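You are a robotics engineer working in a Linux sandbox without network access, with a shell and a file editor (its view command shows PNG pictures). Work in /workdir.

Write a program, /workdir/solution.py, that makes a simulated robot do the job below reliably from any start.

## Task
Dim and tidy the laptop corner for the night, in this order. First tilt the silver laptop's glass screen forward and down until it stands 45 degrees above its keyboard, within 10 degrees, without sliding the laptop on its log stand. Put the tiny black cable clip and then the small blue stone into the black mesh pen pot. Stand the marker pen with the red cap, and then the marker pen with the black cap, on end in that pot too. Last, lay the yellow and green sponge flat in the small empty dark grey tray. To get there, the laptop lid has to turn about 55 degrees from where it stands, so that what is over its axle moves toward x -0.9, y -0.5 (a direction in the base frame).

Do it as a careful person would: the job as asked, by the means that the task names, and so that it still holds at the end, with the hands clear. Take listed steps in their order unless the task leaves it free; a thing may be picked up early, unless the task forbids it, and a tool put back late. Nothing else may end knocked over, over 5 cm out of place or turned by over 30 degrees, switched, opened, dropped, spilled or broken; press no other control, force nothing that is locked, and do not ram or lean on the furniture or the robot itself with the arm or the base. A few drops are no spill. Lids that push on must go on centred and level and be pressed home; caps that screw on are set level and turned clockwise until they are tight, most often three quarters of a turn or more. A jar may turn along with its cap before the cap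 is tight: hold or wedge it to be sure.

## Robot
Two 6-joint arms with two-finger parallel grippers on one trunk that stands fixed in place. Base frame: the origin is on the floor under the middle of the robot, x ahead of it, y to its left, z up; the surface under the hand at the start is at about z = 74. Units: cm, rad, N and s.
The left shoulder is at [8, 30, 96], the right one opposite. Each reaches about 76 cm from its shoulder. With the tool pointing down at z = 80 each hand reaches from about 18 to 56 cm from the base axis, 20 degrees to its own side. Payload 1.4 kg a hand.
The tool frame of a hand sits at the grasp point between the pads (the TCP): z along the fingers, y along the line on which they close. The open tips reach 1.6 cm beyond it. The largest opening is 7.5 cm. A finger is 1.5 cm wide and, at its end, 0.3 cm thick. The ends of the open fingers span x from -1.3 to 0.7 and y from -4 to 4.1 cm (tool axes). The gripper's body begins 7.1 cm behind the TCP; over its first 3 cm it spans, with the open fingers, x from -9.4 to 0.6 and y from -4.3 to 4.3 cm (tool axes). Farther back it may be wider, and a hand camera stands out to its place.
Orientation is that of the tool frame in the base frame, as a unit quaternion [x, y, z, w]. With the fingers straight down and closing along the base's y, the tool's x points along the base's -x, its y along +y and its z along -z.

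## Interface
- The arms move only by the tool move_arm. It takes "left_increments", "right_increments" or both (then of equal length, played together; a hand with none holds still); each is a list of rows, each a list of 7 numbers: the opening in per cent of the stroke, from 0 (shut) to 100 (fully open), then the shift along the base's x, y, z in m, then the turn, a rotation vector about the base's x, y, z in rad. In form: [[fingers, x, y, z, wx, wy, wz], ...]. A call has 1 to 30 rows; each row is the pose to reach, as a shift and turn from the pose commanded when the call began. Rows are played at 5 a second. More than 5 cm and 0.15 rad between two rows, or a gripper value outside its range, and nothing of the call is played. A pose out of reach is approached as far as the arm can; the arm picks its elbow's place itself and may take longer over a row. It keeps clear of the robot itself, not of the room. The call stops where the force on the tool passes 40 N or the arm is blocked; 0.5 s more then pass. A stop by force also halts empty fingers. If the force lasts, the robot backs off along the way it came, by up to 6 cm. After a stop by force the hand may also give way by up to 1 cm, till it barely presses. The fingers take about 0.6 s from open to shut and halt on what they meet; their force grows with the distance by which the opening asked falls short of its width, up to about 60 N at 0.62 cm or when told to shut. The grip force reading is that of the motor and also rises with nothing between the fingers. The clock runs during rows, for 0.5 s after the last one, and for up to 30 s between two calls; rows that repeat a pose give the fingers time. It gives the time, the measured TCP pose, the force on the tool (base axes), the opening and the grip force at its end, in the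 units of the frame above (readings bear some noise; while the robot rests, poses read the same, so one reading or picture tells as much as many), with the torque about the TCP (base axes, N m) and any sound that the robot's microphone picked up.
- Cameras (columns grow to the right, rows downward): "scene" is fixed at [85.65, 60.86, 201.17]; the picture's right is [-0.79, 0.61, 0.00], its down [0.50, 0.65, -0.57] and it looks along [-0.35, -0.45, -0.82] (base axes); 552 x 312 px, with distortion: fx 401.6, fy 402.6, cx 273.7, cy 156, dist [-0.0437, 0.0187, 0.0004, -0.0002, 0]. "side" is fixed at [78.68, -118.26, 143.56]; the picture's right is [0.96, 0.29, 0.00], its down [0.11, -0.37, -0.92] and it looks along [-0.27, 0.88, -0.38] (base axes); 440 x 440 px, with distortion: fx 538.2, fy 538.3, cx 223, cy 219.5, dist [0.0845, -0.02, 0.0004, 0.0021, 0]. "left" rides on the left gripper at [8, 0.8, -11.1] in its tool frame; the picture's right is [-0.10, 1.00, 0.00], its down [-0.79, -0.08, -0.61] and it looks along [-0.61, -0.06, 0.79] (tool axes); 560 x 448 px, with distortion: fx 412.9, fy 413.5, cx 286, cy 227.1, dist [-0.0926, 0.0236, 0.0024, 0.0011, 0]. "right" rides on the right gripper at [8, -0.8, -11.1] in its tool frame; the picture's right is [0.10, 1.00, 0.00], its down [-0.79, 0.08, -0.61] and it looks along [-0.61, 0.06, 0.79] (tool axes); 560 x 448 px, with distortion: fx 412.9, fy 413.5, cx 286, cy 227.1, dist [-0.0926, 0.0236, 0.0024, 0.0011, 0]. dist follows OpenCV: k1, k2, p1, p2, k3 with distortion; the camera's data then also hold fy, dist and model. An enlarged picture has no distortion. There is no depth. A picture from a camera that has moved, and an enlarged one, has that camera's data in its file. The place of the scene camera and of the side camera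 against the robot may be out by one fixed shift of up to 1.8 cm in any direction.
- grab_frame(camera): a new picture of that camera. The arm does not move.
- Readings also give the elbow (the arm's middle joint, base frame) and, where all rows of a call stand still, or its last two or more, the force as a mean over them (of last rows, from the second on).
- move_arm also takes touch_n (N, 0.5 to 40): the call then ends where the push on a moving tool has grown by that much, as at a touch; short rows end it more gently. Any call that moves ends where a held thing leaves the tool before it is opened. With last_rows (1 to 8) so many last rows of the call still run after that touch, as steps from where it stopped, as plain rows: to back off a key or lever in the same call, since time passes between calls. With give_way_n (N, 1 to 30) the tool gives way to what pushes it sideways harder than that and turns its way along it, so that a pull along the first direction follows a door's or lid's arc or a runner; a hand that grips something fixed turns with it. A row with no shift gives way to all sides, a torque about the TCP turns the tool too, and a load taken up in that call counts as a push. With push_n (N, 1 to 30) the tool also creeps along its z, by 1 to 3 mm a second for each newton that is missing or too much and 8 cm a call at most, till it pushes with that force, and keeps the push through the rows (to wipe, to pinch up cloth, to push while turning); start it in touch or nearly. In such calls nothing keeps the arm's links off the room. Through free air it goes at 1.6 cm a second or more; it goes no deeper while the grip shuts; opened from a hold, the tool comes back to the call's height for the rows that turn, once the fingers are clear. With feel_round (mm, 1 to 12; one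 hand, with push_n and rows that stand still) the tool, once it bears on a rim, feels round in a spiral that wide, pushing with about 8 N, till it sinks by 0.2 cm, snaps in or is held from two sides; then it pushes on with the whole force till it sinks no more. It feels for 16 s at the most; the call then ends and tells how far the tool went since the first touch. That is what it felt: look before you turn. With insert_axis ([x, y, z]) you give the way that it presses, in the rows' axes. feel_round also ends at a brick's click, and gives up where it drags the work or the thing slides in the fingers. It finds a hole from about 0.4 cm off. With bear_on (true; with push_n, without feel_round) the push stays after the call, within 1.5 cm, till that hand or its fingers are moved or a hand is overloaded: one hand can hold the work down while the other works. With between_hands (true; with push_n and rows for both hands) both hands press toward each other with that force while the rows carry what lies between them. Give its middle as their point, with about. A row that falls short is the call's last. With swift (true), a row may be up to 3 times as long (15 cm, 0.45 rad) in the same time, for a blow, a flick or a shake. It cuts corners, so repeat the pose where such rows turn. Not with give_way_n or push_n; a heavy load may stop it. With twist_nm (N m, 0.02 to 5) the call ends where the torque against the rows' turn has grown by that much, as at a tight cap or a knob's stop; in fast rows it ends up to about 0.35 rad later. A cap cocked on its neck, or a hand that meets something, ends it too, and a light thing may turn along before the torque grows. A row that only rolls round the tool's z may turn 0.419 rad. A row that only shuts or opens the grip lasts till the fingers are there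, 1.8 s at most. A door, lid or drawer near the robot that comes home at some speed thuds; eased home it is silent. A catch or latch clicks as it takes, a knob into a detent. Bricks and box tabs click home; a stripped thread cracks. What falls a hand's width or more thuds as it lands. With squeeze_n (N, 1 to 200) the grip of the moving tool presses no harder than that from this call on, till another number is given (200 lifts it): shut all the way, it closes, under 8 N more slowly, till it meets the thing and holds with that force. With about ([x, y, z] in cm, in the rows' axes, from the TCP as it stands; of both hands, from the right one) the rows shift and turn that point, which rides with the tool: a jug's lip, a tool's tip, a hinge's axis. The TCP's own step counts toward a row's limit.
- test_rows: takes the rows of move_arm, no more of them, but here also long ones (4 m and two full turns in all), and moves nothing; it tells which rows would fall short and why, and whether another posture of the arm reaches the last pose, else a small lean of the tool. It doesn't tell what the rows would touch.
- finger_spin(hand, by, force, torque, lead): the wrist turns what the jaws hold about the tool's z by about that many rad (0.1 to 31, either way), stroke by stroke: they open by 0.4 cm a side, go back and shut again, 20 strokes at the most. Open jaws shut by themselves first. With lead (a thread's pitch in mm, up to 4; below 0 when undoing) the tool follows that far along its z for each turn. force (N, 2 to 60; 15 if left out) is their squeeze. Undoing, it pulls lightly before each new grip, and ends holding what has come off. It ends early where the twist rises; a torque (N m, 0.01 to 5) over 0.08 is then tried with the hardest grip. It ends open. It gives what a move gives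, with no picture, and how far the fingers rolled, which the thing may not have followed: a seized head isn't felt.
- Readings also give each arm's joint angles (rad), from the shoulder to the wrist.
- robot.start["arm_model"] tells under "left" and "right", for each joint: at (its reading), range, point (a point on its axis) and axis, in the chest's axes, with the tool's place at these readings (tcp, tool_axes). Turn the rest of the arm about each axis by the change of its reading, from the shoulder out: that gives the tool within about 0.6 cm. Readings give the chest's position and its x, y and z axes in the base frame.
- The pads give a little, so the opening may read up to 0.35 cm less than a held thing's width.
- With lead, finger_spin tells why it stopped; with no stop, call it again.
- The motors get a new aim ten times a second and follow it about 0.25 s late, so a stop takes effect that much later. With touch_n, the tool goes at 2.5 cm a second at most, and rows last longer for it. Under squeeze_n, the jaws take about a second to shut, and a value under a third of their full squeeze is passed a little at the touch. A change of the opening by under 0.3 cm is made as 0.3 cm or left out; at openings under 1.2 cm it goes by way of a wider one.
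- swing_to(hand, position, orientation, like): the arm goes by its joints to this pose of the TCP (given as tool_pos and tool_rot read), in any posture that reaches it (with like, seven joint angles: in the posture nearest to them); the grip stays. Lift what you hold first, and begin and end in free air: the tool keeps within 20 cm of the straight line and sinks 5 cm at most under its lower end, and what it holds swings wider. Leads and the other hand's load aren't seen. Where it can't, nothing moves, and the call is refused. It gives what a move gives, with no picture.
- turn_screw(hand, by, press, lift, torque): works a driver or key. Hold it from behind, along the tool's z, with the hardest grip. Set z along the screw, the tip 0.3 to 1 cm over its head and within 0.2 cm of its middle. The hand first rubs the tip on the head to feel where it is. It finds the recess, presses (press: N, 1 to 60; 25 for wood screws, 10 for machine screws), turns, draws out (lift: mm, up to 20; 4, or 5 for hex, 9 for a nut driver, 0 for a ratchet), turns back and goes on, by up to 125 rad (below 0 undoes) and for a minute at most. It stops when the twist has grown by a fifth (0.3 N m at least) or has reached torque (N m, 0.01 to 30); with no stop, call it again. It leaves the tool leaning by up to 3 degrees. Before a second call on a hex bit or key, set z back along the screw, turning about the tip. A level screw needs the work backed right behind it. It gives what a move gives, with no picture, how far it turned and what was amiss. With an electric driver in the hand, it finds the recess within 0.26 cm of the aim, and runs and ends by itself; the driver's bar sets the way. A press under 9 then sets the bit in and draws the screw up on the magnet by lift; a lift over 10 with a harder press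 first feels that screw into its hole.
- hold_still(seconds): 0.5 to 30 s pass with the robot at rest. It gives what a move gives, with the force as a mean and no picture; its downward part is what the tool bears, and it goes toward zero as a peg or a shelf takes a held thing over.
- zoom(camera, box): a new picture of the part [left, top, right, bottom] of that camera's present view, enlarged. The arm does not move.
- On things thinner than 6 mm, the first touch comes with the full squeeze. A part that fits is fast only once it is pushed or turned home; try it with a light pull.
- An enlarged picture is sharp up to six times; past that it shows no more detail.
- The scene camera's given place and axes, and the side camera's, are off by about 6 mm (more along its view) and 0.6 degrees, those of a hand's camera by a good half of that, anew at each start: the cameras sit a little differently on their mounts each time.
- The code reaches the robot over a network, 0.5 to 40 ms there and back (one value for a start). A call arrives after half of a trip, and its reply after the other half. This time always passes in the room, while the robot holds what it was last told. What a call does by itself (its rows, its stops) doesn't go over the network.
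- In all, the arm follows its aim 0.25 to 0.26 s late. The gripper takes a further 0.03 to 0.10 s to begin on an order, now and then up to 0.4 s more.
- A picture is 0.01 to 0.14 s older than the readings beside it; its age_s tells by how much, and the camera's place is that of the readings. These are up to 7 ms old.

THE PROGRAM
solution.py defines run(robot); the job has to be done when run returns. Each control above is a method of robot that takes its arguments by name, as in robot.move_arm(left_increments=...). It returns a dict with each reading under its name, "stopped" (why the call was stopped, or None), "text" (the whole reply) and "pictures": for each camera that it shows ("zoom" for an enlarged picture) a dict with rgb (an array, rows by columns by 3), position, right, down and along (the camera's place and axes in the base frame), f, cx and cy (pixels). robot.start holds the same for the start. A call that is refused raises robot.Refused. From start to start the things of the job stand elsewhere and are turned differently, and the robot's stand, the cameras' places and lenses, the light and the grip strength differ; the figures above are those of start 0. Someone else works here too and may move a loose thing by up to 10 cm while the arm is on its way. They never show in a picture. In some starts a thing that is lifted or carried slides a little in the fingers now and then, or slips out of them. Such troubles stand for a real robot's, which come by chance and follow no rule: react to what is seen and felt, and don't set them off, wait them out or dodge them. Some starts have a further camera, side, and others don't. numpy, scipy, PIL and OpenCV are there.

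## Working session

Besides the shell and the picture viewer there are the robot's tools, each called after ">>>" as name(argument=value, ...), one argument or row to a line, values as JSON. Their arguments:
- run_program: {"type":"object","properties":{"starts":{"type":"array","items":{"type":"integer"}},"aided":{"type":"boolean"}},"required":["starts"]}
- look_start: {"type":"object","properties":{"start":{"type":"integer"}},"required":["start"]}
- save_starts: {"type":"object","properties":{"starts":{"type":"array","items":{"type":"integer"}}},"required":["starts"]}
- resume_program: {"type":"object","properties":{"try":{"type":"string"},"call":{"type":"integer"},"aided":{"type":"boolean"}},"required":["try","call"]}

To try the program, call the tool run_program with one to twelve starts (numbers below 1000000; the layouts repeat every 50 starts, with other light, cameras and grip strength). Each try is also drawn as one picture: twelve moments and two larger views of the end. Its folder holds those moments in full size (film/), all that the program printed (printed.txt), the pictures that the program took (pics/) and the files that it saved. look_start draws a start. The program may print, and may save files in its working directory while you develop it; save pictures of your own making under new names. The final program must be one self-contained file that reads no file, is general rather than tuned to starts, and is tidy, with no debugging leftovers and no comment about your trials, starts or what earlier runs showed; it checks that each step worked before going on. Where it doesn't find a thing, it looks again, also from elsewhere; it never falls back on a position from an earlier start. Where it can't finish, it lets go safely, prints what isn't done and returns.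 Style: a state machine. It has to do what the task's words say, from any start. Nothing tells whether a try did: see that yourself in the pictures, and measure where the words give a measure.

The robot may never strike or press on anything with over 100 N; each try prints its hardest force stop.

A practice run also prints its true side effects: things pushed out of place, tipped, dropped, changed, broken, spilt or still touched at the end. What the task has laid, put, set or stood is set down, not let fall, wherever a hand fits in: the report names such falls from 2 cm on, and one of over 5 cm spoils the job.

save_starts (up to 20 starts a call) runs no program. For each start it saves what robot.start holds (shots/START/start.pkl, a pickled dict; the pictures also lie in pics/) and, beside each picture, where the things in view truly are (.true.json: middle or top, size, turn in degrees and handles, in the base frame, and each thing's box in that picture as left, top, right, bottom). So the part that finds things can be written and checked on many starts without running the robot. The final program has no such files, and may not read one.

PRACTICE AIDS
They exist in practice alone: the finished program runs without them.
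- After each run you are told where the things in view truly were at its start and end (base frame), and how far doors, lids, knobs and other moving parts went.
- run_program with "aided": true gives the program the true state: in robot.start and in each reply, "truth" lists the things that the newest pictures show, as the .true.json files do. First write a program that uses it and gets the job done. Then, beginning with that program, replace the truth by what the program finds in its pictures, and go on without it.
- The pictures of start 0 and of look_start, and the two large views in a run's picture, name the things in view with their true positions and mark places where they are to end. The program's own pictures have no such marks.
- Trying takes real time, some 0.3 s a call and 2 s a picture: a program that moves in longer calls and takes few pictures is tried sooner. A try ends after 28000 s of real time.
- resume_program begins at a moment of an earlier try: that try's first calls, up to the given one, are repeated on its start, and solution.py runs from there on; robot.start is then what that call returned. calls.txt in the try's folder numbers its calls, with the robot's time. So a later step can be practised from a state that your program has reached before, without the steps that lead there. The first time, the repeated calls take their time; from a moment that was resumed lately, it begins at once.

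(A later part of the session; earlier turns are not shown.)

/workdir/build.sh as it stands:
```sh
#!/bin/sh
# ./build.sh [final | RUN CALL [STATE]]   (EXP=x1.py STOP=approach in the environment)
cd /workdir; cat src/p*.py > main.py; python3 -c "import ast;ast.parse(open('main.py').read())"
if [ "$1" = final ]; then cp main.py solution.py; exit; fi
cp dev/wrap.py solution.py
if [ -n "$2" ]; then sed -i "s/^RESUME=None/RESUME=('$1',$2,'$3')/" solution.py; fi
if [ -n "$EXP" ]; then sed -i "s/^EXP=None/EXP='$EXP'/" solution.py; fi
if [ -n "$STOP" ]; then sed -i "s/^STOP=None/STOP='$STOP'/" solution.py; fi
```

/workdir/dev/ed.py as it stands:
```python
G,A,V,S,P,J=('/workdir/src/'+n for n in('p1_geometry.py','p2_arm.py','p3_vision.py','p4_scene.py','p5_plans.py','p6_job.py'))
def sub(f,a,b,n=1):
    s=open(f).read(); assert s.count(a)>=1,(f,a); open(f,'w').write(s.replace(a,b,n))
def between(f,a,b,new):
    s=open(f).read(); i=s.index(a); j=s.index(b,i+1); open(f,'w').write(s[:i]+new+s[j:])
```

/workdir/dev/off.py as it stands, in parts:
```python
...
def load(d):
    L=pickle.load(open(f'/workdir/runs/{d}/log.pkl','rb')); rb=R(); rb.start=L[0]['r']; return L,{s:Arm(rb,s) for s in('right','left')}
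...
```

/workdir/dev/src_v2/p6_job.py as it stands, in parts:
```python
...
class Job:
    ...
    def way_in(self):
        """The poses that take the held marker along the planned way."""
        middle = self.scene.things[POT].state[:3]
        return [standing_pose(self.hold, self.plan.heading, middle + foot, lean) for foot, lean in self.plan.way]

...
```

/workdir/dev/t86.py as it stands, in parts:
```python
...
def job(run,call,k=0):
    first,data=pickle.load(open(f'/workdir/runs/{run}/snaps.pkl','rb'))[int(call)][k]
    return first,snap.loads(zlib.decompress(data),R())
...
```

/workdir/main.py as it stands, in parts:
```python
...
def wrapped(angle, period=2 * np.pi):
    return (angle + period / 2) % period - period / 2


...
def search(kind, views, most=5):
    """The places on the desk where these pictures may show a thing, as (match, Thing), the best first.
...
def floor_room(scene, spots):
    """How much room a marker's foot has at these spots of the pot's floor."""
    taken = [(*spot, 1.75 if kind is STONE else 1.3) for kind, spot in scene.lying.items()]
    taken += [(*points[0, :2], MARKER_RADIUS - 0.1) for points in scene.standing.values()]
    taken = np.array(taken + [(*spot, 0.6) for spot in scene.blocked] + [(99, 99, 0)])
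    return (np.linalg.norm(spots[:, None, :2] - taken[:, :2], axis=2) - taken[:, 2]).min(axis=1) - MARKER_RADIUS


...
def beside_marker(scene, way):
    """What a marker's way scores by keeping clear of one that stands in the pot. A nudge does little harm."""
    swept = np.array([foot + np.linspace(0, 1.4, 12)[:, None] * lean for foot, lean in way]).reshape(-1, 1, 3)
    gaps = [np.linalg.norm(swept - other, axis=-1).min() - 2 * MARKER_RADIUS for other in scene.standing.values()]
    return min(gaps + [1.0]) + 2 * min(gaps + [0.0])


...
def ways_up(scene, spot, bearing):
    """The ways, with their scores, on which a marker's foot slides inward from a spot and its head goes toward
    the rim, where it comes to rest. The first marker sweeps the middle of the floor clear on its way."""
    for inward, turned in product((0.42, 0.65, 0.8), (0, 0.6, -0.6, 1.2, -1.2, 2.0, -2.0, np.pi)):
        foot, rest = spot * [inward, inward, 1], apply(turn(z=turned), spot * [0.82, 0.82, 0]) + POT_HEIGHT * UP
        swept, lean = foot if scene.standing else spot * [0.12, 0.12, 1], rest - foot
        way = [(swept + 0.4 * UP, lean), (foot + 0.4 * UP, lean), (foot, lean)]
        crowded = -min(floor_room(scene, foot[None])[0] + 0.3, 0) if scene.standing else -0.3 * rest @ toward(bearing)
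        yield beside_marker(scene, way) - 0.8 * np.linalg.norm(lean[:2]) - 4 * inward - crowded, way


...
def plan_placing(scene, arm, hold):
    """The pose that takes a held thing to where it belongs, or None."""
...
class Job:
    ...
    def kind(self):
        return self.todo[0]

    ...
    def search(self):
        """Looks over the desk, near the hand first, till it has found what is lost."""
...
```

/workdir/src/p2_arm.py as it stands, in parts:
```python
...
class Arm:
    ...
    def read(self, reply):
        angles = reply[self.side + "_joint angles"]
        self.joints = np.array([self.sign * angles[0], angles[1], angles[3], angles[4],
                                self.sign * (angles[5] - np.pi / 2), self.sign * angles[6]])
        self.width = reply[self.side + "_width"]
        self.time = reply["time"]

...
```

View /workdir/view/a.png

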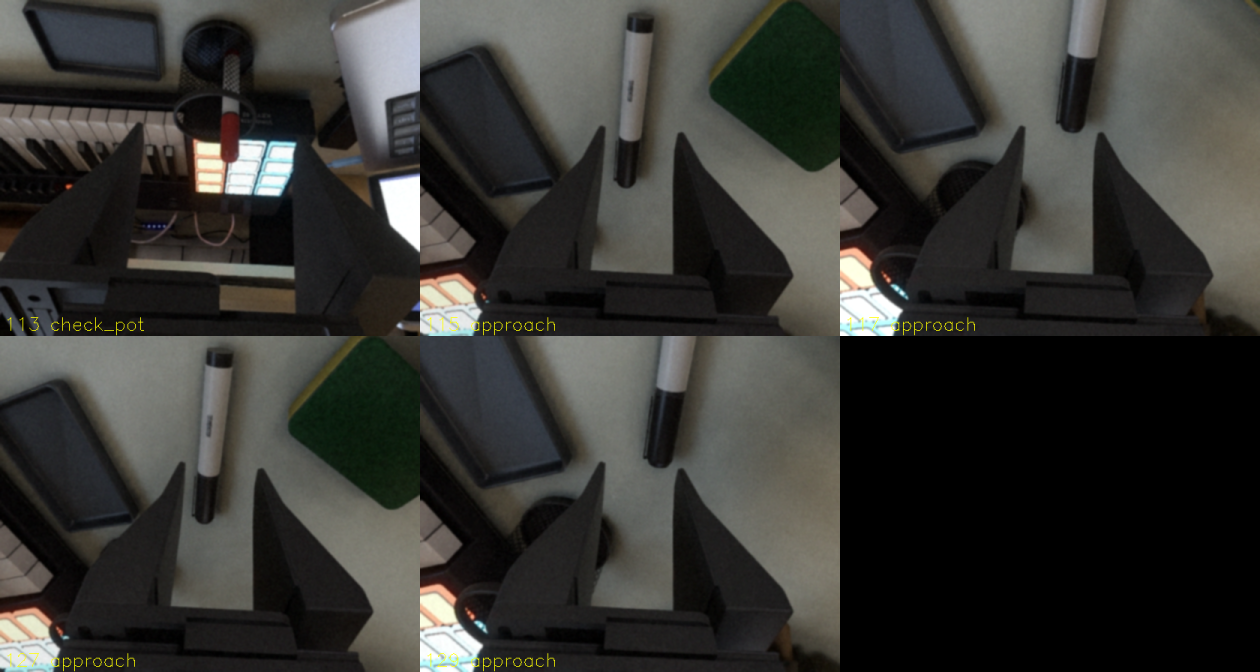

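>>> run_program(
  starts=[158,163,72,77,80,82],
  aided=true,
)

```text
start 158: the program ran to its end; ended at 512 s after 180 calls; force stops 0; side effects: none; picture: runs/045_start158/film.png
truly, at the start (base frame, cm): laptop lid middle [59.2, 33.0, 95.8], turned to 101.2 degrees (shut 0.0, open 125.0); cable clip middle [33.1, -19.3, 75.1], turned -40.0 degrees; pen pot middle [57.0, -2.0, 78.9], turned -90.0 degrees; blue stone middle [27.9, -1.0, 75.2], turned 149.0 degrees; marker pen middle [41.0, -20.1, 74.9], turned -71.0 degrees; pen pot top [57.0, -2.0, 74.4], turned -90.0 degrees; marker pen middle [47.5, -4.2, 74.9], turned -83.0 degrees; sponge middle [36.6, -8.0, 75.6]; parts tray top [53.5, -24.5, 74.3], turned 179.0 degrees; laptop control key middle [39.7, 37.0, 84.2], slid to -0.0 (shut 0.0, open 0.2); laptop caps key middle [43.5, 39.2, 84.2], slid to -0.0 (shut 0.0, open 0.2); laptop tab key middle [45.3, 40.2, 84.2], slid to -0.0 (shut 0.0, open 0.2); laptop shift key middle [42.1, 37.1, 84.2], slid to -0.0 (shut 0.0, open 0.2); laptop escape key middle [47.2, 41.3, 84.2], slid to -0.0 (shut 0.0, open 0.2); laptop function key middle [40.8, 35.1, 84.2], slid to -0.0 (shut 0.0, open 0.2); laptop a key middle [44.6, 37.3, 84.2], slid to -0.0 (shut 0.0, open 0.2)
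truly, at the end (base frame, cm): laptop lid middle [50.0, 27.8, 92.3], turned to 42.2 degrees (shut 0.0, open 125.0); cable clip middle [54.9, -3.3, 75.5], turned -64.0 degrees; pen pot middle [57.0, -1.9, 78.9], turned -90.0 degrees; blue stone middle [57.0, 0.2, 75.6], turned 141.0 degrees; marker pen middle [58.4, -1.3, 80.9], turned 34.0 degrees; pen pot top [57.0, -1.9, 74.4], turned -90.0 degrees; marker pen middle [58.2, -3.6, 81.1], turned 32.0 degrees; sponge middle [53.4, -24.6, 76.0]; parts tray top [53.5, -24.5, 74.3], turned 179.0 degrees; laptop shift key middle [42.1, 37.1, 84.2], slid to -0.0 (shut 0.0, open 0.2); computer mouse middle [41.5, -48.1, 76.1], turned -92.0 degrees; computer mouse scroll wheel middle [44.2, -47.9, 76.7], turned to -0.0 degrees (shut 0.0, open 360.0); laptop space key middle [45.7, 26.6, 84.2], slid to -0.0 (shut 0.0, open 0.2); charging pad middle [51.2, -40.0, 74.5], turned -90.0 degrees; laptop middle [47.8, 24.5, 83.5], turned -60.0 degrees; log laptop stand middle [47.1, 24.9, 78.4], turned -60.0 degrees
truly, parts that move: laptop lid turns from 0 (shut) to 125 (open) degrees: 101.2 at the start, 42.2 to 101.2 on the way, 42.2 at the end; laptop control key slides from 0 (shut) to 2 (open) mm: -0 at the start, -0 to -0 on the way, -0 at the end; laptop caps key slides from 0 (shut) to 2 (open) mm: -0 at the start, -0 to -0 on the way, -0 at the end; laptop tab key slides from 0 (shut) to 2 (open) mm: -0 at the start, -0 to -0 on the way, -0 at the end; laptop shift key slides from 0 (shut) to 2 (open) mm: -0 at the start, -0 to -0 on the way, -0 at the end; laptop escape key slides from 0 (shut) to 2 (open) mm: -0 at the start, -0 to -0 on the way, -0 at the end; laptop function key slides from 0 (shut) to 2 (open)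 mm: -0 at the start, -0 to -0 on the way, -0 at the end; laptop a key slides from 0 (shut) to 2 (open) mm: -0 at the start, -0 to -0 on the way, -0 at the end
{'OPENBLAS_NUM_THREADS': '1', 'OMP_NUM_THREADS': '1'} 2
cpu 143 calls 181 MB 429

start 163: the program ran to its end; ended at 496 s after 180 calls; force stops 0; side effects: none; picture: runs/045_start163/film.png
truly, at the start (base frame, cm): laptop lid middle [64.0, 27.9, 95.8], turned to 100.1 degrees (shut 0.0, open 125.0); cable clip middle [36.4, -27.2, 75.1], turned -115.0 degrees; pen pot middle [60.5, -8.6, 78.9], turned 1.0 degrees; blue stone middle [41.7, -6.2, 75.2], turned -36.0 degrees; marker pen middle [37.4, -33.9, 74.9], turned 8.0 degrees; pen pot top [60.5, -8.6, 74.4], turned 1.0 degrees; marker pen middle [52.8, -9.1, 74.9], turned 78.0 degrees; sponge middle [37.2, -16.4, 75.6]; parts tray top [58.3, -28.0, 74.3], turned -129.0 degrees; laptop control key middle [44.7, 32.0, 84.2], slid to -0.0 (shut 0.0, open 0.2); laptop function key middle [45.8, 30.1, 84.2], slid to -0.0 (shut 0.0, open 0.2); laptop alt key middle [46.9, 28.2, 84.2], slid to -0.0 (shut 0.0, open 0.2); laptop shift key middle [47.1, 32.1, 84.2], slid to -0.0 (shut 0.0, open 0.2); laptop z key middle [48.8, 29.3, 84.2], slid to -0.0 (shut 0.0, open 0.2); laptop caps key middle [48.5, 34.2, 84.2], slid to -0.0 (shut 0.0, open 0.2); laptop a key middle [49.6, 32.3, 84.2], slid to -0.0 (shut 0.0, open 0.2)
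truly, at the end (base frame, cm): laptop lid middle [55.3, 22.9, 92.6], turned to 44.4 degrees (shut 0.0, open 125.0); cable clip middle [58.3, -7.6, 75.1], turned 178.0 degrees; pen pot middle [60.2, -8.7, 78.9], turned 1.0 degrees; blue stone middle [61.3, -10.0, 75.6], turned -143.0 degrees; marker pen middle [61.3, -6.7, 81.2], turned 56.0 degrees; pen pot top [60.2, -8.7, 74.4], turned 1.0 degrees; marker pen middle [58.1, -9.3, 81.1], turned 17.0 degrees; sponge middle [58.2, -27.9, 76.0]; parts tray top [58.3, -28.0, 74.3], turned -129.0 degrees; laptop shift key middle [47.1, 32.1, 84.2], slid to -0.0 (shut 0.0, open 0.2); computer mouse middle [46.5, -53.1, 76.1], turned -92.0 degrees; computer mouse scroll wheel middle [49.2, -52.9, 76.7], turned to -0.0 degrees (shut 0.0, open 360.0); charging pad middle [56.2, -45.0, 74.5], turned -90.0 degrees; parts tray middle [58.3, -28.0, 74.8], turned -129.0 degrees; laptop space key middle [50.7, 21.6, 84.2], slid to -0.0 (shut 0.0, open 0.2); laptop middle [52.9, 19.5, 83.5], turned -60.0 degrees
truly, parts that move: laptop lid turns from 0 (shut) to 125 (open) degrees: 100.1 at the start, 44.4 to 100.1 on the way, 44.4 at the end; laptop control key slides from 0 (shut) to 2 (open) mm: -0 at the start, -0 to -0 on the way, -0 at the end; laptop function key slides from 0 (shut) to 2 (open) mm: -0 at the start, -0 to -0 on the way, -0 at the end; laptop alt key slides from 0 (shut) to 2 (open) mm: -0 at the start, -0 to -0 on the way, -0 at the end; laptop shift key slides from 0 (shut) to 2 (open) mm: -0 at the start, -0 to -0 on the way, -0 at the end; laptop z key slides from 0 (shut) to 2 (open) mm: -0 at the start, -0 to -0 on the way, -0 at the end; laptop caps key slides from 0 (shut) to 2 (open) mm: -0 at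 the start, -0 to -0 on the way, -0 at the end; laptop a key slides from 0 (shut) to 2 (open) mm: -0 at the start, -0 to -0 on the way, -0 at the end
{'OPENBLAS_NUM_THREADS': '1', 'OMP_NUM_THREADS': '1'} 2
cpu 134 calls 181 MB 431

start 72: the program ran to its end; ended at 570 s after 198 calls; force stops 0; side effects: none; picture: runs/045_start72/film.png
truly, at the start (base frame, cm): laptop lid middle [59.0, 22.9, 95.8], turned to 100.1 degrees (shut 0.0, open 125.0); cable clip middle [33.9, -33.7, 75.1], turned -56.0 degrees; pen pot middle [57.0, -12.0, 78.9], turned -90.0 degrees; blue stone middle [40.9, -10.1, 75.2], turned 6.0 degrees; marker pen middle [43.9, -43.4, 74.9], turned 92.0 degrees; pen pot top [57.0, -12.0, 74.4], turned -90.0 degrees; marker pen middle [45.0, -15.4, 74.9], turned 3.0 degrees; sponge middle [30.7, -17.9, 75.6]; parts tray top [53.7, -26.7, 74.3], turned 88.0 degrees; laptop control key middle [39.7, 27.0, 84.2], slid to -0.0 (shut 0.0, open 0.2); laptop caps key middle [43.5, 29.2, 84.2], slid to -0.0 (shut 0.0, open 0.2); laptop shift key middle [42.1, 27.1, 84.2], slid to -0.0 (shut 0.0, open 0.2); laptop function key middle [40.8, 25.1, 84.2], slid to -0.0 (shut 0.0, open 0.2); laptop tab key middle [45.3, 30.2, 84.2], slid to -0.0 (shut 0.0, open 0.2); laptop a key middle [44.6, 27.3, 84.2], slid to -0.0 (shut 0.0, open 0.2); laptop q key middle [46.4, 28.3, 84.2], slid to -0.0 (shut 0.0, open 0.2)
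truly, at the end (base frame, cm): laptop lid middle [50.4, 18.0, 92.7], turned to 45.3 degrees (shut 0.0, open 125.0); cable clip middle [56.7, -9.9, 75.5], turned -163.0 degrees; pen pot middle [57.4, -12.5, 78.9], turned -90.0 degrees; blue stone middle [55.8, -13.5, 75.8], turned -53.0 degrees; marker pen middle [58.8, -10.9, 81.2], turned 54.0 degrees; pen pot top [57.4, -12.5, 74.4], turned -90.0 degrees; marker pen middle [59.3, -14.0, 81.1], turned 23.0 degrees; sponge middle [53.4, -26.8, 76.0]; parts tray top [53.7, -26.7, 74.3], turned 88.0 degrees; laptop shift key middle [42.1, 27.1, 84.2], slid to -0.0 (shut 0.0, open 0.2); computer mouse middle [41.5, -58.1, 76.1], turned -92.0 degrees; computer mouse scroll wheel middle [44.2, -57.9, 76.7], turned to -0.0 degrees (shut 0.0, open 360.0); charging pad middle [51.2, -50.0, 74.5], turned -90.0 degrees; parts tray middle [53.7, -26.7, 74.8], turned 88.0 degrees; laptop space key middle [45.7, 16.6, 84.2], slid to -0.0 (shut 0.0, open 0.2); laptop middle [47.9, 14.5, 83.5], turned -60.0 degrees
truly, parts that move: laptop lid turns from 0 (shut) to 125 (open) degrees: 100.1 at the start, 45.3 to 100.1 on the way, 45.3 at the end; laptop control key slides from 0 (shut) to 2 (open) mm: -0 at the start, -0 to -0 on the way, -0 at the end; laptop caps key slides from 0 (shut) to 2 (open) mm: -0 at the start, -0 to -0 on the way, -0 at the end; laptop shift key slides from 0 (shut) to 2 (open) mm: -0 at the start, -0 to -0 on the way, -0 at the end; laptop function key slides from 0 (shut) to 2 (open) mm: -0 at the start, -0 to -0 on the way, -0 at the end; laptop tab key slides from 0 (shut) to 2 (open) mm: -0 at the start, -0 to -0 on the way, -0 at the end; laptop a key slides from 0 (shut) to 2 (open) mm: -0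 at the start, -0 to -0 on the way, -0 at the end; laptop q key slides from 0 (shut) to 2 (open) mm: -0 at the start, -0 to -0 on the way, -0 at the end
{'OPENBLAS_NUM_THREADS': '1', 'OMP_NUM_THREADS': '1'} 2
cpu 158 calls 199 MB 437

start 77: the program ran to its end; ended at 542 s after 191 calls; force stops 0; side effects: none; picture: runs/045_start77/film.png
truly, at the start (base frame, cm): laptop lid middle [64.0, 27.9, 95.8], turned to 100.1 degrees (shut 0.0, open 125.0); cable clip middle [35.3, -32.1, 75.1], turned 85.0 degrees; pen pot middle [59.8, -10.0, 78.9], turned 79.0 degrees; blue stone middle [35.6, -4.0, 75.2], turned -165.0 degrees; marker pen middle [41.6, -24.6, 74.9], turned 33.0 degrees; pen pot top [59.8, -10.0, 74.4], turned 79.0 degrees; marker pen middle [48.6, -10.8, 74.9], turned -124.0 degrees; sponge middle [38.0, -12.0, 75.6]; parts tray top [57.4, -26.6, 74.3], turned 58.0 degrees; laptop control key middle [44.7, 32.0, 84.2], slid to -0.0 (shut 0.0, open 0.2); laptop function key middle [45.8, 30.1, 84.2], slid to -0.0 (shut 0.0, open 0.2); laptop alt key middle [46.9, 28.2, 84.2], slid to -0.0 (shut 0.0, open 0.2); laptop shift key middle [47.1, 32.1, 84.2], slid to -0.0 (shut 0.0, open 0.2); laptop z key middle [48.8, 29.3, 84.2], slid to -0.0 (shut 0.0, open 0.2); laptop caps key middle [48.5, 34.2, 84.2], slid to -0.0 (shut 0.0, open 0.2); laptop a key middle [49.6, 32.3, 84.2], slid to -0.0 (shut 0.0, open 0.2)
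truly, at the end (base frame, cm): laptop lid middle [55.3, 22.9, 92.6], turned to 44.7 degrees (shut 0.0, open 125.0); cable clip middle [57.9, -9.7, 75.2], turned -11.0 degrees; pen pot middle [59.6, -11.0, 78.9], turned 77.0 degrees; blue stone middle [59.7, -12.6, 75.8], turned -84.0 degrees; marker pen middle [60.8, -9.9, 81.1], turned 44.0 degrees; pen pot top [59.6, -11.0, 74.4], turned 77.0 degrees; marker pen middle [57.4, -11.5, 81.1], turned -3.0 degrees; sponge middle [57.2, -26.7, 76.0]; parts tray top [57.4, -26.6, 74.3], turned 58.0 degrees; laptop shift key middle [47.1, 32.1, 84.2], slid to -0.0 (shut 0.0, open 0.2); computer mouse middle [46.5, -53.1, 76.1], turned -92.0 degrees; computer mouse scroll wheel middle [49.2, -52.9, 76.7], turned to -0.0 degrees (shut 0.0, open 360.0); charging pad middle [56.2, -45.0, 74.5], turned -90.0 degrees; parts tray middle [57.4, -26.6, 74.8], turned 58.0 degrees; laptop space key middle [50.7, 21.6, 84.2], slid to -0.0 (shut 0.0, open 0.2); laptop middle [52.9, 19.5, 83.5], turned -60.0 degrees
truly, parts that move: laptop lid turns from 0 (shut) to 125 (open) degrees: 100.1 at the start, 44.7 to 100.1 on the way, 44.7 at the end; laptop control key slides from 0 (shut) to 2 (open) mm: -0 at the start, -0 to -0 on the way, -0 at the end; laptop function key slides from 0 (shut) to 2 (open) mm: -0 at the start, -0 to -0 on the way, -0 at the end; laptop alt key slides from 0 (shut) to 2 (open) mm: -0 at the start, -0 to -0 on the way, -0 at the end; laptop shift key slides from 0 (shut) to 2 (open) mm: -0 at the start, -0 to -0 on the way, -0 at the end; laptop z key slides from 0 (shut) to 2 (open) mm: -0 at the start, -0 to -0 on the way, -0 at the end; laptop caps key slides from 0 (shut) to 2 (open) mm: -0 at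 the start, -0 to -0 on the way, -0 at the end; laptop a key slides from 0 (shut) to 2 (open) mm: -0 at the start, -0 to -0 on the way, -0 at the end
{'OPENBLAS_NUM_THREADS': '1', 'OMP_NUM_THREADS': '1'} 2
cpu 150 calls 192 MB 429

start 80: the program ran to its end; ended at 501 s after 177 calls; force stops 0; side effects: none; picture: runs/045_start80/film.png
truly, at the start (base frame, cm): laptop lid middle [64.0, 22.9, 95.8], turned to 100.1 degrees (shut 0.0, open 125.0); cable clip middle [39.9, -25.8, 75.1], turned 143.0 degrees; pen pot middle [59.4, -13.8, 78.9], turned 12.0 degrees; blue stone middle [44.5, -8.1, 75.2], turned -97.0 degrees; marker pen middle [43.0, -35.2, 74.9], turned 7.0 degrees; pen pot top [59.4, -13.8, 74.4], turned 12.0 degrees; marker pen middle [51.0, -15.0, 74.9], turned -90.0 degrees; sponge middle [35.5, -14.6, 75.6]; parts tray top [60.3, -34.4, 74.3], turned 78.0 degrees; laptop control key middle [44.7, 27.0, 84.2], slid to -0.0 (shut 0.0, open 0.2); laptop function key middle [45.8, 25.1, 84.2], slid to -0.0 (shut 0.0, open 0.2); laptop shift key middle [47.1, 27.1, 84.2], slid to -0.0 (shut 0.0, open 0.2); laptop caps key middle [48.5, 29.2, 84.2], slid to -0.0 (shut 0.0, open 0.2); laptop alt key middle [46.9, 23.2, 84.2], slid to -0.0 (shut 0.0, open 0.2); laptop a key middle [49.6, 27.3, 84.2], slid to -0.0 (shut 0.0, open 0.2); laptop tab key middle [50.3, 30.2, 84.2], slid to -0.0 (shut 0.0, open 0.2)
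truly, at the end (base frame, cm): laptop lid middle [55.5, 18.0, 92.8], turned to 45.9 degrees (shut 0.0, open 125.0); cable clip middle [58.4, -11.9, 75.5], turned -141.0 degrees; pen pot middle [59.5, -13.8, 78.9], turned 13.0 degrees; blue stone middle [61.4, -13.4, 75.8], turned -71.0 degrees; marker pen middle [60.1, -13.9, 80.5], turned 17.0 degrees; pen pot top [59.5, -13.8, 74.4], turned 13.0 degrees; marker pen middle [60.0, -15.8, 81.1], turned 22.0 degrees; sponge middle [60.2, -34.2, 76.0]; parts tray top [60.3, -34.4, 74.3], turned 78.0 degrees; laptop shift key middle [47.1, 27.1, 84.2], slid to -0.0 (shut 0.0, open 0.2); laptop a key middle [49.5, 27.3, 84.2], slid to -0.0 (shut 0.0, open 0.2); computer mouse middle [46.5, -58.1, 76.1], turned -92.0 degrees; laptop z key middle [48.8, 24.3, 84.2], slid to -0.0 (shut 0.0, open 0.2); computer mouse scroll wheel middle [49.2, -57.9, 76.7], turned to -0.0 degrees (shut 0.0, open 360.0); laptop w key middle [52.5, 26.4, 84.2], slid to -0.0 (shut 0.0, open 0.2); laptop x key middle [49.9, 22.4, 84.2], slid to -0.0 (shut 0.0, open 0.2)
truly, parts that move: laptop lid turns from 0 (shut) to 125 (open) degrees: 100.1 at the start, 45.9 to 100.1 on the way, 45.9 at the end; laptop control key slides from 0 (shut) to 2 (open) mm: -0 at the start, -0 to -0 on the way, -0 at the end; laptop function key slides from 0 (shut) to 2 (open) mm: -0 at the start, -0 to -0 on the way, -0 at the end; laptop shift key slides from 0 (shut) to 2 (open) mm: -0 at the start, -0 to -0 on the way, -0 at the end; laptop caps key slides from 0 (shut) to 2 (open) mm: -0 at the start, -0 to -0 on the way, -0 at the end; laptop alt key slides from 0 (shut) to 2 (open) mm: -0 at the start, -0 to -0 on the way, -0 at the end; laptop a key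 slides from 0 (shut) to 2 (open) mm: -0 at the start, -0 to -0 on the way, -0 at the end; laptop tab key slides from 0 (shut) to 2 (open) mm: -0 at the start, -0 to -0 on the way, -0 at the end
{'OPENBLAS_NUM_THREADS': '1', 'OMP_NUM_THREADS': '1'} 2
cpu 136 calls 178 MB 429

start 82: the program ran to its end; ended at 523 s after 181 calls; force stops 0; side effects: none; picture: runs/045_start82/film.png
truly, at the start (base frame, cm): laptop lid middle [59.0, 27.9, 95.8], turned to 100.1 degrees (shut 0.0, open 125.0); cable clip middle [28.9, -30.8, 75.1], turned -18.0 degrees; pen pot middle [56.8, -10.4, 78.9], turned -83.0 degrees; blue stone middle [41.6, -2.8, 75.2], turned -178.0 degrees; marker pen middle [44.7, -36.8, 74.9], turned -12.0 degrees; pen pot top [56.8, -10.4, 74.4], turned -83.0 degrees; marker pen middle [43.3, -11.2, 74.9], turned 43.0 degrees; sponge middle [29.8, -10.7, 75.6]; parts tray top [49.4, -26.0, 74.3], turned -98.0 degrees; laptop function key middle [40.8, 30.1, 84.2], slid to -0.0 (shut 0.0, open 0.2); laptop control key middle [39.7, 32.0, 84.2], slid to -0.0 (shut 0.0, open 0.2); laptop alt key middle [41.9, 28.2, 84.2], slid to -0.0 (shut 0.0, open 0.2); laptop shift key middle [42.1, 32.1, 84.2], slid to -0.0 (shut 0.0, open 0.2); laptop z key middle [43.8, 29.3, 84.2], slid to -0.0 (shut 0.0, open 0.2); laptop a key middle [44.6, 32.3, 84.2], slid to -0.0 (shut 0.0, open 0.2); laptop caps key middle [43.5, 34.2, 84.2], slid to -0.0 (shut 0.0, open 0.2)
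truly, at the end (base frame, cm): laptop lid middle [50.6, 23.1, 93.0], turned to 46.9 degrees (shut 0.0, open 125.0); cable clip middle [55.5, -11.6, 75.2], turned -129.0 degrees; pen pot middle [57.0, -10.1, 78.9], turned -83.0 degrees; blue stone middle [59.2, -10.4, 75.6], turned 73.0 degrees; marker pen middle [57.9, -8.1, 81.2], turned 49.0 degrees; pen pot top [57.0, -10.0, 74.4], turned -83.0 degrees; marker pen middle [55.0, -9.3, 81.1], turned 5.0 degrees; sponge middle [49.1, -26.1, 76.0]; parts tray top [49.4, -26.0, 74.3], turned -98.0 degrees; laptop shift key middle [42.1, 32.1, 84.2], slid to -0.0 (shut 0.0, open 0.2); computer mouse middle [41.5, -53.1, 76.1], turned -92.0 degrees; computer mouse scroll wheel middle [44.2, -52.9, 76.7], turned to -0.0 degrees (shut 0.0, open 360.0); parts tray middle [49.4, -26.0, 74.8], turned -98.0 degrees; charging pad middle [51.2, -45.0, 74.5], turned -90.0 degrees; laptop space key middle [45.7, 21.6, 84.2], slid to -0.0 (shut 0.0, open 0.2); laptop middle [47.9, 19.5, 83.5], turned -60.0 degrees
truly, parts that move: laptop lid turns from 0 (shut) to 125 (open) degrees: 100.1 at the start, 46.9 to 100.1 on the way, 46.9 at the end; laptop function key slides from 0 (shut) to 2 (open) mm: -0 at the start, -0 to -0 on the way, -0 at the end; laptop control key slides from 0 (shut) to 2 (open) mm: -0 at the start, -0 to -0 on the way, -0 at the end; laptop alt key slides from 0 (shut) to 2 (open) mm: -0 at the start, -0 to -0 on the way, -0 at the end; laptop shift key slides from 0 (shut) to 2 (open) mm: -0 at the start, -0 to -0 on the way, -0 at the end; laptop z key slides from 0 (shut) to 2 (open) mm: -0 at the start, -0 to -0 on the way, -0 at the end; laptop a key slides from 0 (shut) to 2 (open) mm: -0 at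 the start, -0 to -0 on the way, -0 at the end; laptop caps key slides from 0 (shut) to 2 (open) mm: -0 at the start, -0 to -0 on the way, -0 at the end
{'OPENBLAS_NUM_THREADS': '1', 'OMP_NUM_THREADS': '1'} 2
cpu 142 calls 182 MB 432
```

```bash
cd /workdir/dev && cat ev.py; cat tr.py; python3 tr.py 045_start80 | awk '$1>=105' | grep -v sponge | cut -c1-200 | tail -42; grep -A3 'short' ../runs/045_start80/trace.txt | cut -c1-250
```

```text
# end state of aided runs
from off import *
def lean(t):
    a=np.linspace(0,1.5,151); lo=np.array([min(t['foot_top_z'][0],74.4)]); z=t['centre'][2]
    if t['foot_top_z'][0]>74.6: return -abs(90-t['tilt'])
    return max(abs(90-t['tilt']),np.degrees(a[12:][np.argmin(abs(74.4+6.72*np.cos(a)+.85*np.sin(a)-z)[12:])]) if z<81.05 else 0)
for d in sys.argv[1:]:
    G=Log(d); last={}; first={}
    for o in G.L:
        seen={}
        for t in o['r'].get('truth',[]):
            if 'centre' in t or t['name']=='laptop lid': seen.setdefault(t['name'],[]).append(t)
        for n,ts in seen.items():
            if n!='marker pen' or len(ts)==2: last[n]=ts; first.setdefault(n,ts)
    P=last['pen pot'][0]; p=np.array(P['centre']); R=turn(z=np.radians(P['yaw']))[:2,:2]
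    rel=lambda t:((np.array(t['centre'])-p)[:2]@R).round(1)
    s=f"{d} lid {last['laptop lid'][0]['now']} pot moved {np.linalg.norm(p-first['pen pot'][0]['centre']):.1f}"; s=s.replace('_start','_')
    for n in('cable clip','blue stone'): s+=f" | {n[-5:]} {rel(last[n][0])} z{last[n][0]['centre'][2]}"
    for t in last['marker pen']: s+=f" | pen {rel(t)} z{t['centre'][2]} lean {lean(t):.0f} foot {t.get('foot_top_z',[0])[0]}"
    s+=f" | sponge {(np.array(last['sponge'][0]['centre'])-last['parts tray'][0]['centre']).round(1)} {last['sponge'][0]['top_z']}"
    print(s.replace('  ',' ').replace('[ ','['))
from off import *
G=Log(sys.argv[1]); last={}
for i,o in enumerate(G.L):
    seen={}
    for t in o['r'].get('truth',[]):
        if t['name'] in('cable clip','blue stone','marker pen','sponge','parts tray','pen pot') and 'centre' in t: seen.setdefault(t['name'],[]).append(np.array(t['centre']))
    for n,cs in seen.items():
        for c in cs:
            if not any(np.linalg.norm(c-p)<.25 for p in last.get(n,[])): print(i,G.state(i) if i>1 else '',n,c)
        last[n]=cs+[p for p in last.get(n,[])][:2-len(cs)] if n=='marker pen' else cs
105 stand marker pen [ 60.1 -14.9  81.2]
106 stand marker pen [ 59.9 -15.6  81.2]
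108 stand marker pen [ 60.9 -14.4  80.9]
125 grasp marker pen [ 51.2 -15.   80.5]
126 aim marker pen [ 52.4 -26.   86.2]
128 aim marker pen [45.2 -8.7 85.5]
130 offer marker pen [ 59.  -14.   96.1]
133 stand marker pen [ 58.8 -14.3  94.9]
134 stand marker pen [ 58.6 -14.1  92.9]
135 stand marker pen [ 58.8 -14.3  91.3]
136 stand marker pen [ 58.8 -14.1  89.3]
137 stand marker pen [ 59.2 -15.5  87.2]
138 stand marker pen [ 60.8 -13.8  80.9]
138 stand marker pen [ 59.6 -15.6  84.6]
139 stand marker pen [ 59.5 -15.9  82.5]
140 stand marker pen [ 59.5 -15.7  81.3]
141 stand marker pen [ 60.1 -13.9  80.5]
141 stand marker pen [ 59.9 -15.9  81.4]
143 stand marker pen [ 60.  -15.8  81.1]
[97 t274] stand short 0.25 spot [-0.72 -2.7   0.4 ] lean [ 1.07 -1.03  9.4 ] score 5.7
ends [-0.32 -1.14  0.55  1.16 -2.57 13.83]
[110 t308] check_pot lying [1.75 0.5 ] [-1.25  2.  ] [1.59 1.23] standing red 0.74 [-1.14 -1.16  0.77  3.79 -0.06 12.35]
Done: stand the marker with the red cap in the pot.
--
[132 t380] stand short 0.03 spot [ 0.72 -2.7   0.4 ] lean [ 0.01 -0.05  9.4 ] score 2.2
ends [ 0.55 -2.06  0.6   0.55 -2.09 14.04]
[145 t415] check_pot lying [2.   0.25] [-1.25  1.75] [1.27 1.41] standing red 0.63 [-2.52 -1.14  0.75  3.06  0.88 11.91]
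standing bla 0.63 [ 0.49 -2.19  0.8   0.22 -1.92 13.43]
```

```bash
cd /workdir/dev && python3 ev.py $(cd ../runs; ls -d 03[2456]* 04[045]* | grep -v 040_start68) 2>&1 | sed -E 's/\| (clip|stone|sponge)[^|]*//g; s/\|  ?clip[^|]*//; s/foot [0-9.]*//g; s/lid [0-9.]* //' | cut -c1-130
```

```text
032_11 pot moved 1.1 | pen [1.6 1.4] z81.2 lean 10  | pen [1.3 -1.6] z81.1 lean 0  
032_14 pot moved 4.6 | pen [-1.9 -0.2] z81.1 lean 0  | pen [-27.8 16.5] z74.9 lean 86  
032_17 pot moved 0.2 | pen [0.6 1.9] z81.1 lean 12  | pen [0.3 -1.3] z81.1 lean 0  
032_21 pot moved 1.0 | pen [1.6 -1.8] z81.1 lean 0  | pen [-2.1 -1.1] z81.2 lean 10  
032_28 pot moved 0.4 | pen [-0.1 2.2] z81.2 lean 10  | pen [-0.6 -0. ] z80.6 lean 31  
032_6 pot moved 0.9 | pen [2. 1.] z81.2 lean 7  | pen [-2.3 -0.7] z81.2 lean 6  
034_24 pot moved 0.8 | pen [-1.9 -0.8] z81.2 lean 5  | pen [-1.1 2. ] z81.1 lean 2  
034_25 pot moved 0.2 | pen [0.1 2. ] z81.1 lean 14  | pen [-1.2 -1.8] z81.2 lean 3  
034_26 pot moved 0.3 | pen [-1.1 -1. ] z81.1 lean 0  | pen [0.7 1.9] z81.1 lean 4  
034_29 pot moved 0.3 | pen [-1.4 0.6] z80.9 lean 23  | pen [-1.1 -1.9] z81.1 lean 0  
034_31 pot moved 0.2 | pen [-0.6 -1.3] z81.1 lean 0  | pen [2.6 0. ] z81.1 lean 1  
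034_34 pot moved 1.7 | pen [1.3 0.3] z80.6 lean 31  | pen [-0.8 -1.1] z80.8 lean 26  
035_31 pot moved 0.3 | pen [-1.6 0.1] z81.0 lean 21  | pen [2.4 -0. ] z81.1 lean 0  
035_34 pot moved 0.2 | pen [0.2 1.1] z81.1 lean 0  | pen [2.1 0.5] z81.1 lean 0  
035_35 pot moved 1.6 | pen [1.4 -1.3] z81.0 lean 20  | pen [-1.2 2.1] z81.1 lean 0  
035_36 pot moved 5.4 | pen [0.7 -0. ] z80.6 lean 31  | pen [-1.1 1.5] z82.1 lean -2  
035_37 pot moved 0.2 | pen [-2.4 -0.1] z81.1 lean 10  | pen [2.1 -0.8] z81.1 lean 0  
035_39 pot moved 0.6 | pen [0.4 -0.5] z80.5 lean 33  | pen [-2.3 -1.3] z81.1 lean 0  
036_0 pot moved 0.5 | pen [1.8 -1.2] z81.2 lean 6  | pen [1.7 1.8] z81.1 lean 0  
036_1 pot moved 1.1 | pen [1.1 1.9] z81.2 lean 7  | pen [-1.5 -1.7] z81.1 lean 0  
036_12 pot moved 0.2 | pen [-1.9 1.1] z81.2 lean 11  | pen [1.4 -1.3] z81.1 lean 0  
036_36 pot moved 0.6 | pen [0.8 -0. ] z80.6 lean 31  | pen [-2.2 0.2] z81.1 lean 0  
036_4 pot moved 0.9 | pen [1.9 -1. ] z81.1 lean 14  | pen [-1.7 0.7] z81.1 lean 0  
036_53 pot moved 0.7 | pen [2.3 0.2] z81.1 lean 9  | pen [-1.7 0.2] z81.1 lean 0  
040_52 pot moved 0.4 | pen [1.9 0.8] z81.2 lean 4  | pen [0.4 -1.9] z81.1 lean 0  
040_55 pot moved 0.6 | pen [-1.4 0.5] z81.1 lean 0  | pen [-0.9 -2. ] z81.1 lean 0  
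040_59 pot moved 0.8 | pen [-1.3 0.8] z80.8 lean 26  | pen [1.4 -1.9] z81.1 lean 0  
040_65 pot moved 1.4 | pen [1.7 1.3] z81.1 lean 0  | pen [-0.5 -2. ] z81.1 lean 0  
040_66 pot moved 0.8 | pen [-1.7 0. ] z81.1 lean 0  | pen [1. 2.1] z81.2 lean 10  
044_120 pot moved 0.1 | pen [-1.9 1.2] z81.2 lean 1  | pen [0.5 1.4] z81.1 lean 0  
044_57 pot moved 0.8 | pen [0.2 -0.6] z81.1 lean 0  | pen [0.5 1.9] z81.1 lean 0  
044_60 pot moved 0.7 | pen [-2.3 0.9] z81.2 lean 6  | pen [-1.8 -0.9] z81.1 lean 18  
044_68 pot moved 0.4 | pen [-1.5 0.3] z81.1 lean 0  | pen [1.7 0.9] z81.1 lean 0  
044_69 pot moved 0.2 | pen [-2.  0.8] z81.2 lean 7  | pen [0.3 -1.3] z81.1 lean 0  
044_73 pot moved 0.4 | pen [2. 0.] z81.2 lean 6  | pen [-1.5 -0.7] z81.1 lean 0  
045_158 pot moved 0.1 | pen [-0.6 1.4] z80.9 lean 23  | pen [1.7 1.2] z81.1 lean 0  
045_163 pot moved 0.3 | pen [1.1 2. ] z81.2 lean 7  | pen [-2.1 -0.6] z81.1 lean 0  
045_72 pot moved 0.6 | pen [-1.6 1.4] z81.2 lean 9  | pen [1.5 1.9] z81.1 lean 0  
045_77 pot moved 1.0 | pen [1.3 -0.9] z81.1 lean 0  | pen [-1. 2.] z81.1 lean 0  
045_80 pot moved 0.1 | pen [0.6 -0.2] z80.5 lean 33  | pen [0. -2.1] z81.1 lean 0  
045_82 pot moved 0.4 | pen [-1.9 1.1] z81.2 lean 11  | pen [-1. -1.9] z81.1 lean 0  
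```

```bash
cd /workdir/dev && cat > t93.py <<'E'
# first marker: plan vs. what the check pictures show afterwards, and at the end
import re,sys,numpy as np
num=lambda s:np.array([float(x) for x in s.split()])
for d in sys.argv[1:]:
    t=open(f'/workdir/runs/{d}/trace.txt').read()
    m=re.search(r'short (\S+) spot \[([^\]]*)\] lean \[([^\]]*)\] score (\S+)\nends \[([^\]]*)\]',t)
    if not m: continue
    spot,lean,ends=num(m[2]),num(m[3]),num(m[5]); S=[num(x) for x in re.findall(r'standing red \S+ \[([^\]]*)\]',t[m.end():])]
    foot=spot[:2]*.42; rest=foot+lean[:2]; ang=lambda v:np.arctan2(v[1],v[0]); tr=(ang(rest)-ang(spot)+np.pi)%(2*np.pi)-np.pi
    L=lambda e:np.degrees(np.arctan2(np.hypot(*(e[3:5]-e[:2])),e[5]-e[2]))
    print(d.replace('_start','_').ljust(8),f'turned {tr:5.2f} rest_r {np.hypot(*rest):.1f} released {L(ends):3.0f} then',*[f'{L(s):3.0f}' for s in (S[0],S[-1])],' foot r',*[f'{np.hypot(*s[:2]):.1f}' for s in (ends,S[0],S[-1])])
E
python3 t93.py $(cd ../runs; ls -d 03[456]* 04[045]* | grep -v 040_start68) | sort -k3,3n
```

```text
Traceback (most recent call last):
  File "/workdir/dev/t93.py", line 11, in <module>
    print(d.replace('_start','_').ljust(8),f'turned {tr:5.2f} rest_r {np.hypot(*rest):.1f} released {L(ends):3.0f} then',*[f'{L(s):3.0f}' for s in (S[0],S[-1])],' foot r',*[f'{np.hypot(*s[:2]):.1f}' for s in (ends,S[0],S[-1])])
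                                                                                                                                                    ~^^^
IndexError: list index out of range
```

```bash
cd /workdir/dev && sed -i 's/^    foot=spot/    if not S: continue\n    foot=spot/' t93.py && python3 t93.py $(cd ../runs; ls -d 03[456]* 04[045]* | grep -v 040_start68) | sort -k3,3n
```

```text
036_12   turned -0.60 rest_r 2.3 released   9 then  12  10  foot r 1.3 1.3 1.3
036_36   turned -0.60 rest_r 2.3 released   8 then   8  28  foot r 1.2 1.6 2.2
036_4    turned -0.60 rest_r 2.3 released   9 then  12  12  foot r 0.9 1.1 1.1
036_53   turned -0.60 rest_r 2.3 released   9 then  11  11  foot r 1.1 1.2 1.6
040_59   turned -0.60 rest_r 2.3 released   9 then  22  22  foot r 1.1 1.3 1.3
044_68   turned -0.60 rest_r 2.3 released   9 then   2   2  foot r 1.3 1.3 1.5
045_82   turned -0.60 rest_r 2.3 released   9 then  12  13  foot r 1.1 1.1 1.1
036_0    turned  0.00 rest_r 2.3 released   6 then  10   8  foot r 1.4 1.1 1.4
036_1    turned -0.00 rest_r 2.3 released   7 then  11  11  foot r 1.2 0.9 0.9
040_55   turned  0.00 rest_r 2.3 released   7 then   6   3  foot r 1.1 2.1 1.4
040_66   turned  0.00 rest_r 2.3 released   7 then   1   2  foot r 1.2 1.8 1.8
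044_120  turned  0.00 rest_r 2.3 released   7 then   9   9  foot r 1.2 1.3 1.8
044_57   turned  0.00 rest_r 2.3 released   6 then   4   1  foot r 1.4 1.2 0.8
044_60   turned -0.00 rest_r 2.3 released   7 then   9   8  foot r 1.3 1.4 1.4
044_69   turned -0.00 rest_r 2.3 released   7 then  11  10  foot r 1.1 1.5 0.9
044_73   turned  0.00 rest_r 2.3 released   7 then  11  12  foot r 1.1 1.3 1.3
045_163  turned  0.00 rest_r 2.3 released   7 then   9  10  foot r 1.1 1.5 1.4
045_72   turned  0.00 rest_r 2.3 released   7 then  11   5  foot r 1.1 0.9 2.0
045_77   turned  0.00 rest_r 2.3 released   7 then   4   1  foot r 1.3 1.7 2.1
040_52   turned  0.60 rest_r 2.3 released   9 then  14  13  foot r 1.2 1.3 1.1
040_65   turned  0.60 rest_r 2.3 released   9 then   1   1  foot r 1.1 2.2 2.2
045_158  turned  0.60 rest_r 2.3 released   9 then  18  23  foot r 1.1 0.9 1.1
045_80   turned  0.60 rest_r 2.3 released   9 then  24  28  foot r 1.2 1.6 2.8
```

```bash
cd /workdir && cat > /tmp/e.py <<'E'
from ed import *
sub(P,'''    the rim, where it comes to rest. The first marker sweeps the middle of the floor clear on its way."""''','''    the rim, where it comes to rest. The first marker sweeps the middle of the floor clear on its way. One that
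    does not lean straight outward may roll along the rim."""''')
sub(P,'''        yield beside_marker(scene, way) - 0.8 * np.linalg.norm(lean[:2]) - 4 * inward - crowded, way''','''        yield beside_marker(scene, way) - 0.8 * np.linalg.norm(lean[:2]) - 4 * inward - 1.5 * abs(turned) - crowded, way''')
E
PYTHONPATH=dev python3 /tmp/e.py && ./build.sh; cd dev; cat > t94.py <<'E'
from off import *
from t86 import job
import os
# replans every OFFER of some runs with the present code
for d in sys.argv[1:]:
    Sn=pickle.load(open(f'/workdir/runs/{d}/snaps.pkl','rb')); out=[]; seen=set()
    for c,l in Sn.items():
        for k,(n,_) in enumerate(l):
            if n=='offer':
                _,D=job(d,c,k); h=D['hold']
                if h.kind.name in seen: continue
                seen.add(h.kind.name); p=plan_placing(D['scene'],D['right'],h)
                if p is None: out.append('None'); continue
                spot=p.way_in[-1][0]; foot,lean=p.way_up[-1]; rest=foot+lean; ang=lambda v:np.arctan2(v[1],v[0])
                out.append(f'{h.kind.name[16:19]} sc {p.score:.1f} in {np.hypot(*foot[:2])/2.8:.2f} turned {wrapped(ang(rest)-ang(spot)):.1f} free {floor_room(D["scene"],spot[None])[0]:.1f}')
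    print(d,' | '.join(out))
E
python3 t94.py 040_start52 040_start59 040_start65 045_start158 045_start80 045_start82 044_start68 036_start36
```

```text
040_start52 red sc 5.3 in 0.42 turned 0.0 free 1.1 | bla sc -2.3 in 0.80 turned -1.2 free 0.7
040_start59 red sc 5.5 in 0.42 turned 0.0 free 1.0 | bla sc 3.8 in 0.80 turned 0.0 free 0.6
040_start65 red sc 6.8 in 0.42 turned 0.0 free 0.7 | bla sc 4.4 in 0.80 turned 0.0 free 0.3
045_start158 red sc 7.2 in 0.42 turned 0.0 free 1.2 | bla sc 1.7 in 0.80 turned 0.0 free 0.5
045_start80 red sc 5.2 in 0.65 turned 0.0 free 0.9 | bla sc 2.2 in 0.80 turned 0.0 free 0.7
045_start82 red sc 4.3 in 0.42 turned 0.0 free 0.3 | bla sc 2.6 in 0.80 turned 0.0 free 0.5
044_start68 red sc 6.7 in 0.42 turned 0.0 free 0.9 | bla sc 2.6 in 0.65 turned 0.0 free 0.5
036_start36 red sc 4.9 in 0.42 turned 0.0 free 0.4 | bla sc 3.1 in 0.80 turned 0.0 free 0.2
```

```bash
cd /workdir && cat runs/0[2-4]*/trace.txt 2>/dev/null | grep -o 'Setback in .*' | sed -E 's/[0-9.]+//g' | cut -c1-110 | sort | uniq -c | sort -rn; grep -l 'left the tool' runs/*/trace.txt | xargs -n1 dirname | tr '\n' ' '; ls dev/x*.py; cat dev/$(ls -t dev | grep '^x' | head -1)
```

```text
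      9 Setback in AIM: the tray is not where it was
      7 Setback in SEARCH: there is no clear way
      7 Setback in OFFER: the left hand has no view of the pot
      6 Setback in FIND_LID: the right camera does not show the laptop's screen
      6 Setback in APPROACH: the cable clip is not where it was
      5 Setback in GRASP: stopped in row  (right hand): the held thing left the tool; the commanded pose is now the me
      5 Setback in APPROACH: the blue stone is not where it was
      4 Setback in STAND: the marker with the black cap did not get into the pot
      4 Setback in APPROACH: the marker with the red cap is not where it was
      3 Setback in SEARCH: not to be found: sponge
      3 Setback in GRASP: the fingers did not get round the blue stone
      3 Setback in CHECK_LID: the laptop's screen does not show
      2 Setback in STAND: a pose is out of reach
      2 Setback in SEARCH: not to be found: pen pot, marker with the red cap
      2 Setback in CHECK_TRAY: the sponge does not show in the tray
      2 Setback in AIM: the pen pot is not where it was
      1 Setback in TILT_LID: the lid is out of reach
      1 Setback in STAND: stopped in row  (right hand): the arm was blocked; the commanded pose is now the measured on
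      1 Setback in GRASP: the fingers missed the cable clip
      1 Setback in GRASP: the fingers did not get round the sponge
      1 Setback in GRASP: the fingers did not get round the marker with the black cap
      1 Setback in GRASP: the fingers did not get round the cable clip
      1 Setback in FINISH: there is no clear way
      1 Setback in CHECK_POT: there is no clear way
      1 Setback in CHECK_POT: the pen pot is not where it was
      1 Setback in CHECK_POT: the cable clip lies beside the pot
      1 Setback in APPROACH: there is no way to take the cable clip
      1 Setback in APPROACH: the sponge is not where it was
runs/032_start6 runs/034_start26 runs/034_start29 runs/035_start34 dev/x1.py
dev/x2.py
dev/x3.py
dev/x4.py
dev/x5.py
dev/x6.py
dev/x7.py
# map the keep-out zone of the robot's body
import re
def survey():
    a=job.right; rng=np.random.default_rng(0); out=[]; here=a.nominal(a.joints); a.width=5.6
    while len(out)<260:
        x,y,h,t=rng.uniform(17,33),rng.uniform(-50,-4),rng.uniform(-2.2,2.2),rng.uniform(-.45,.6)
        if len(out)%4==3: h,t,x=rng.uniform(-.8,.8),rng.uniform(.6,1.5),rng.uniform(26,44)
        P=[stance(x,y,z,h,t) for z in np.arange(97,75,-.8)]; Js=[a.solve(p) for p in P]
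        n=next((i for i,j in enumerate(Js) if j is None),len(P))
        if n<6: continue
        rows=[[75,*difference(here,a.nominal(j))*[.01,.01,.01,1,1,1]] for j in Js[:n]]
        try: r=job.robot.test_rows(right_increments=np.array(rows).tolist())
        except job.robot.Refused as e: print(e); continue
        out.append((np.array(Js[:n]),r['text']))
    pickle.dump(out,open('body.pkl','wb')); job.todo=[]; return State.DONE
job.survey=survey
```

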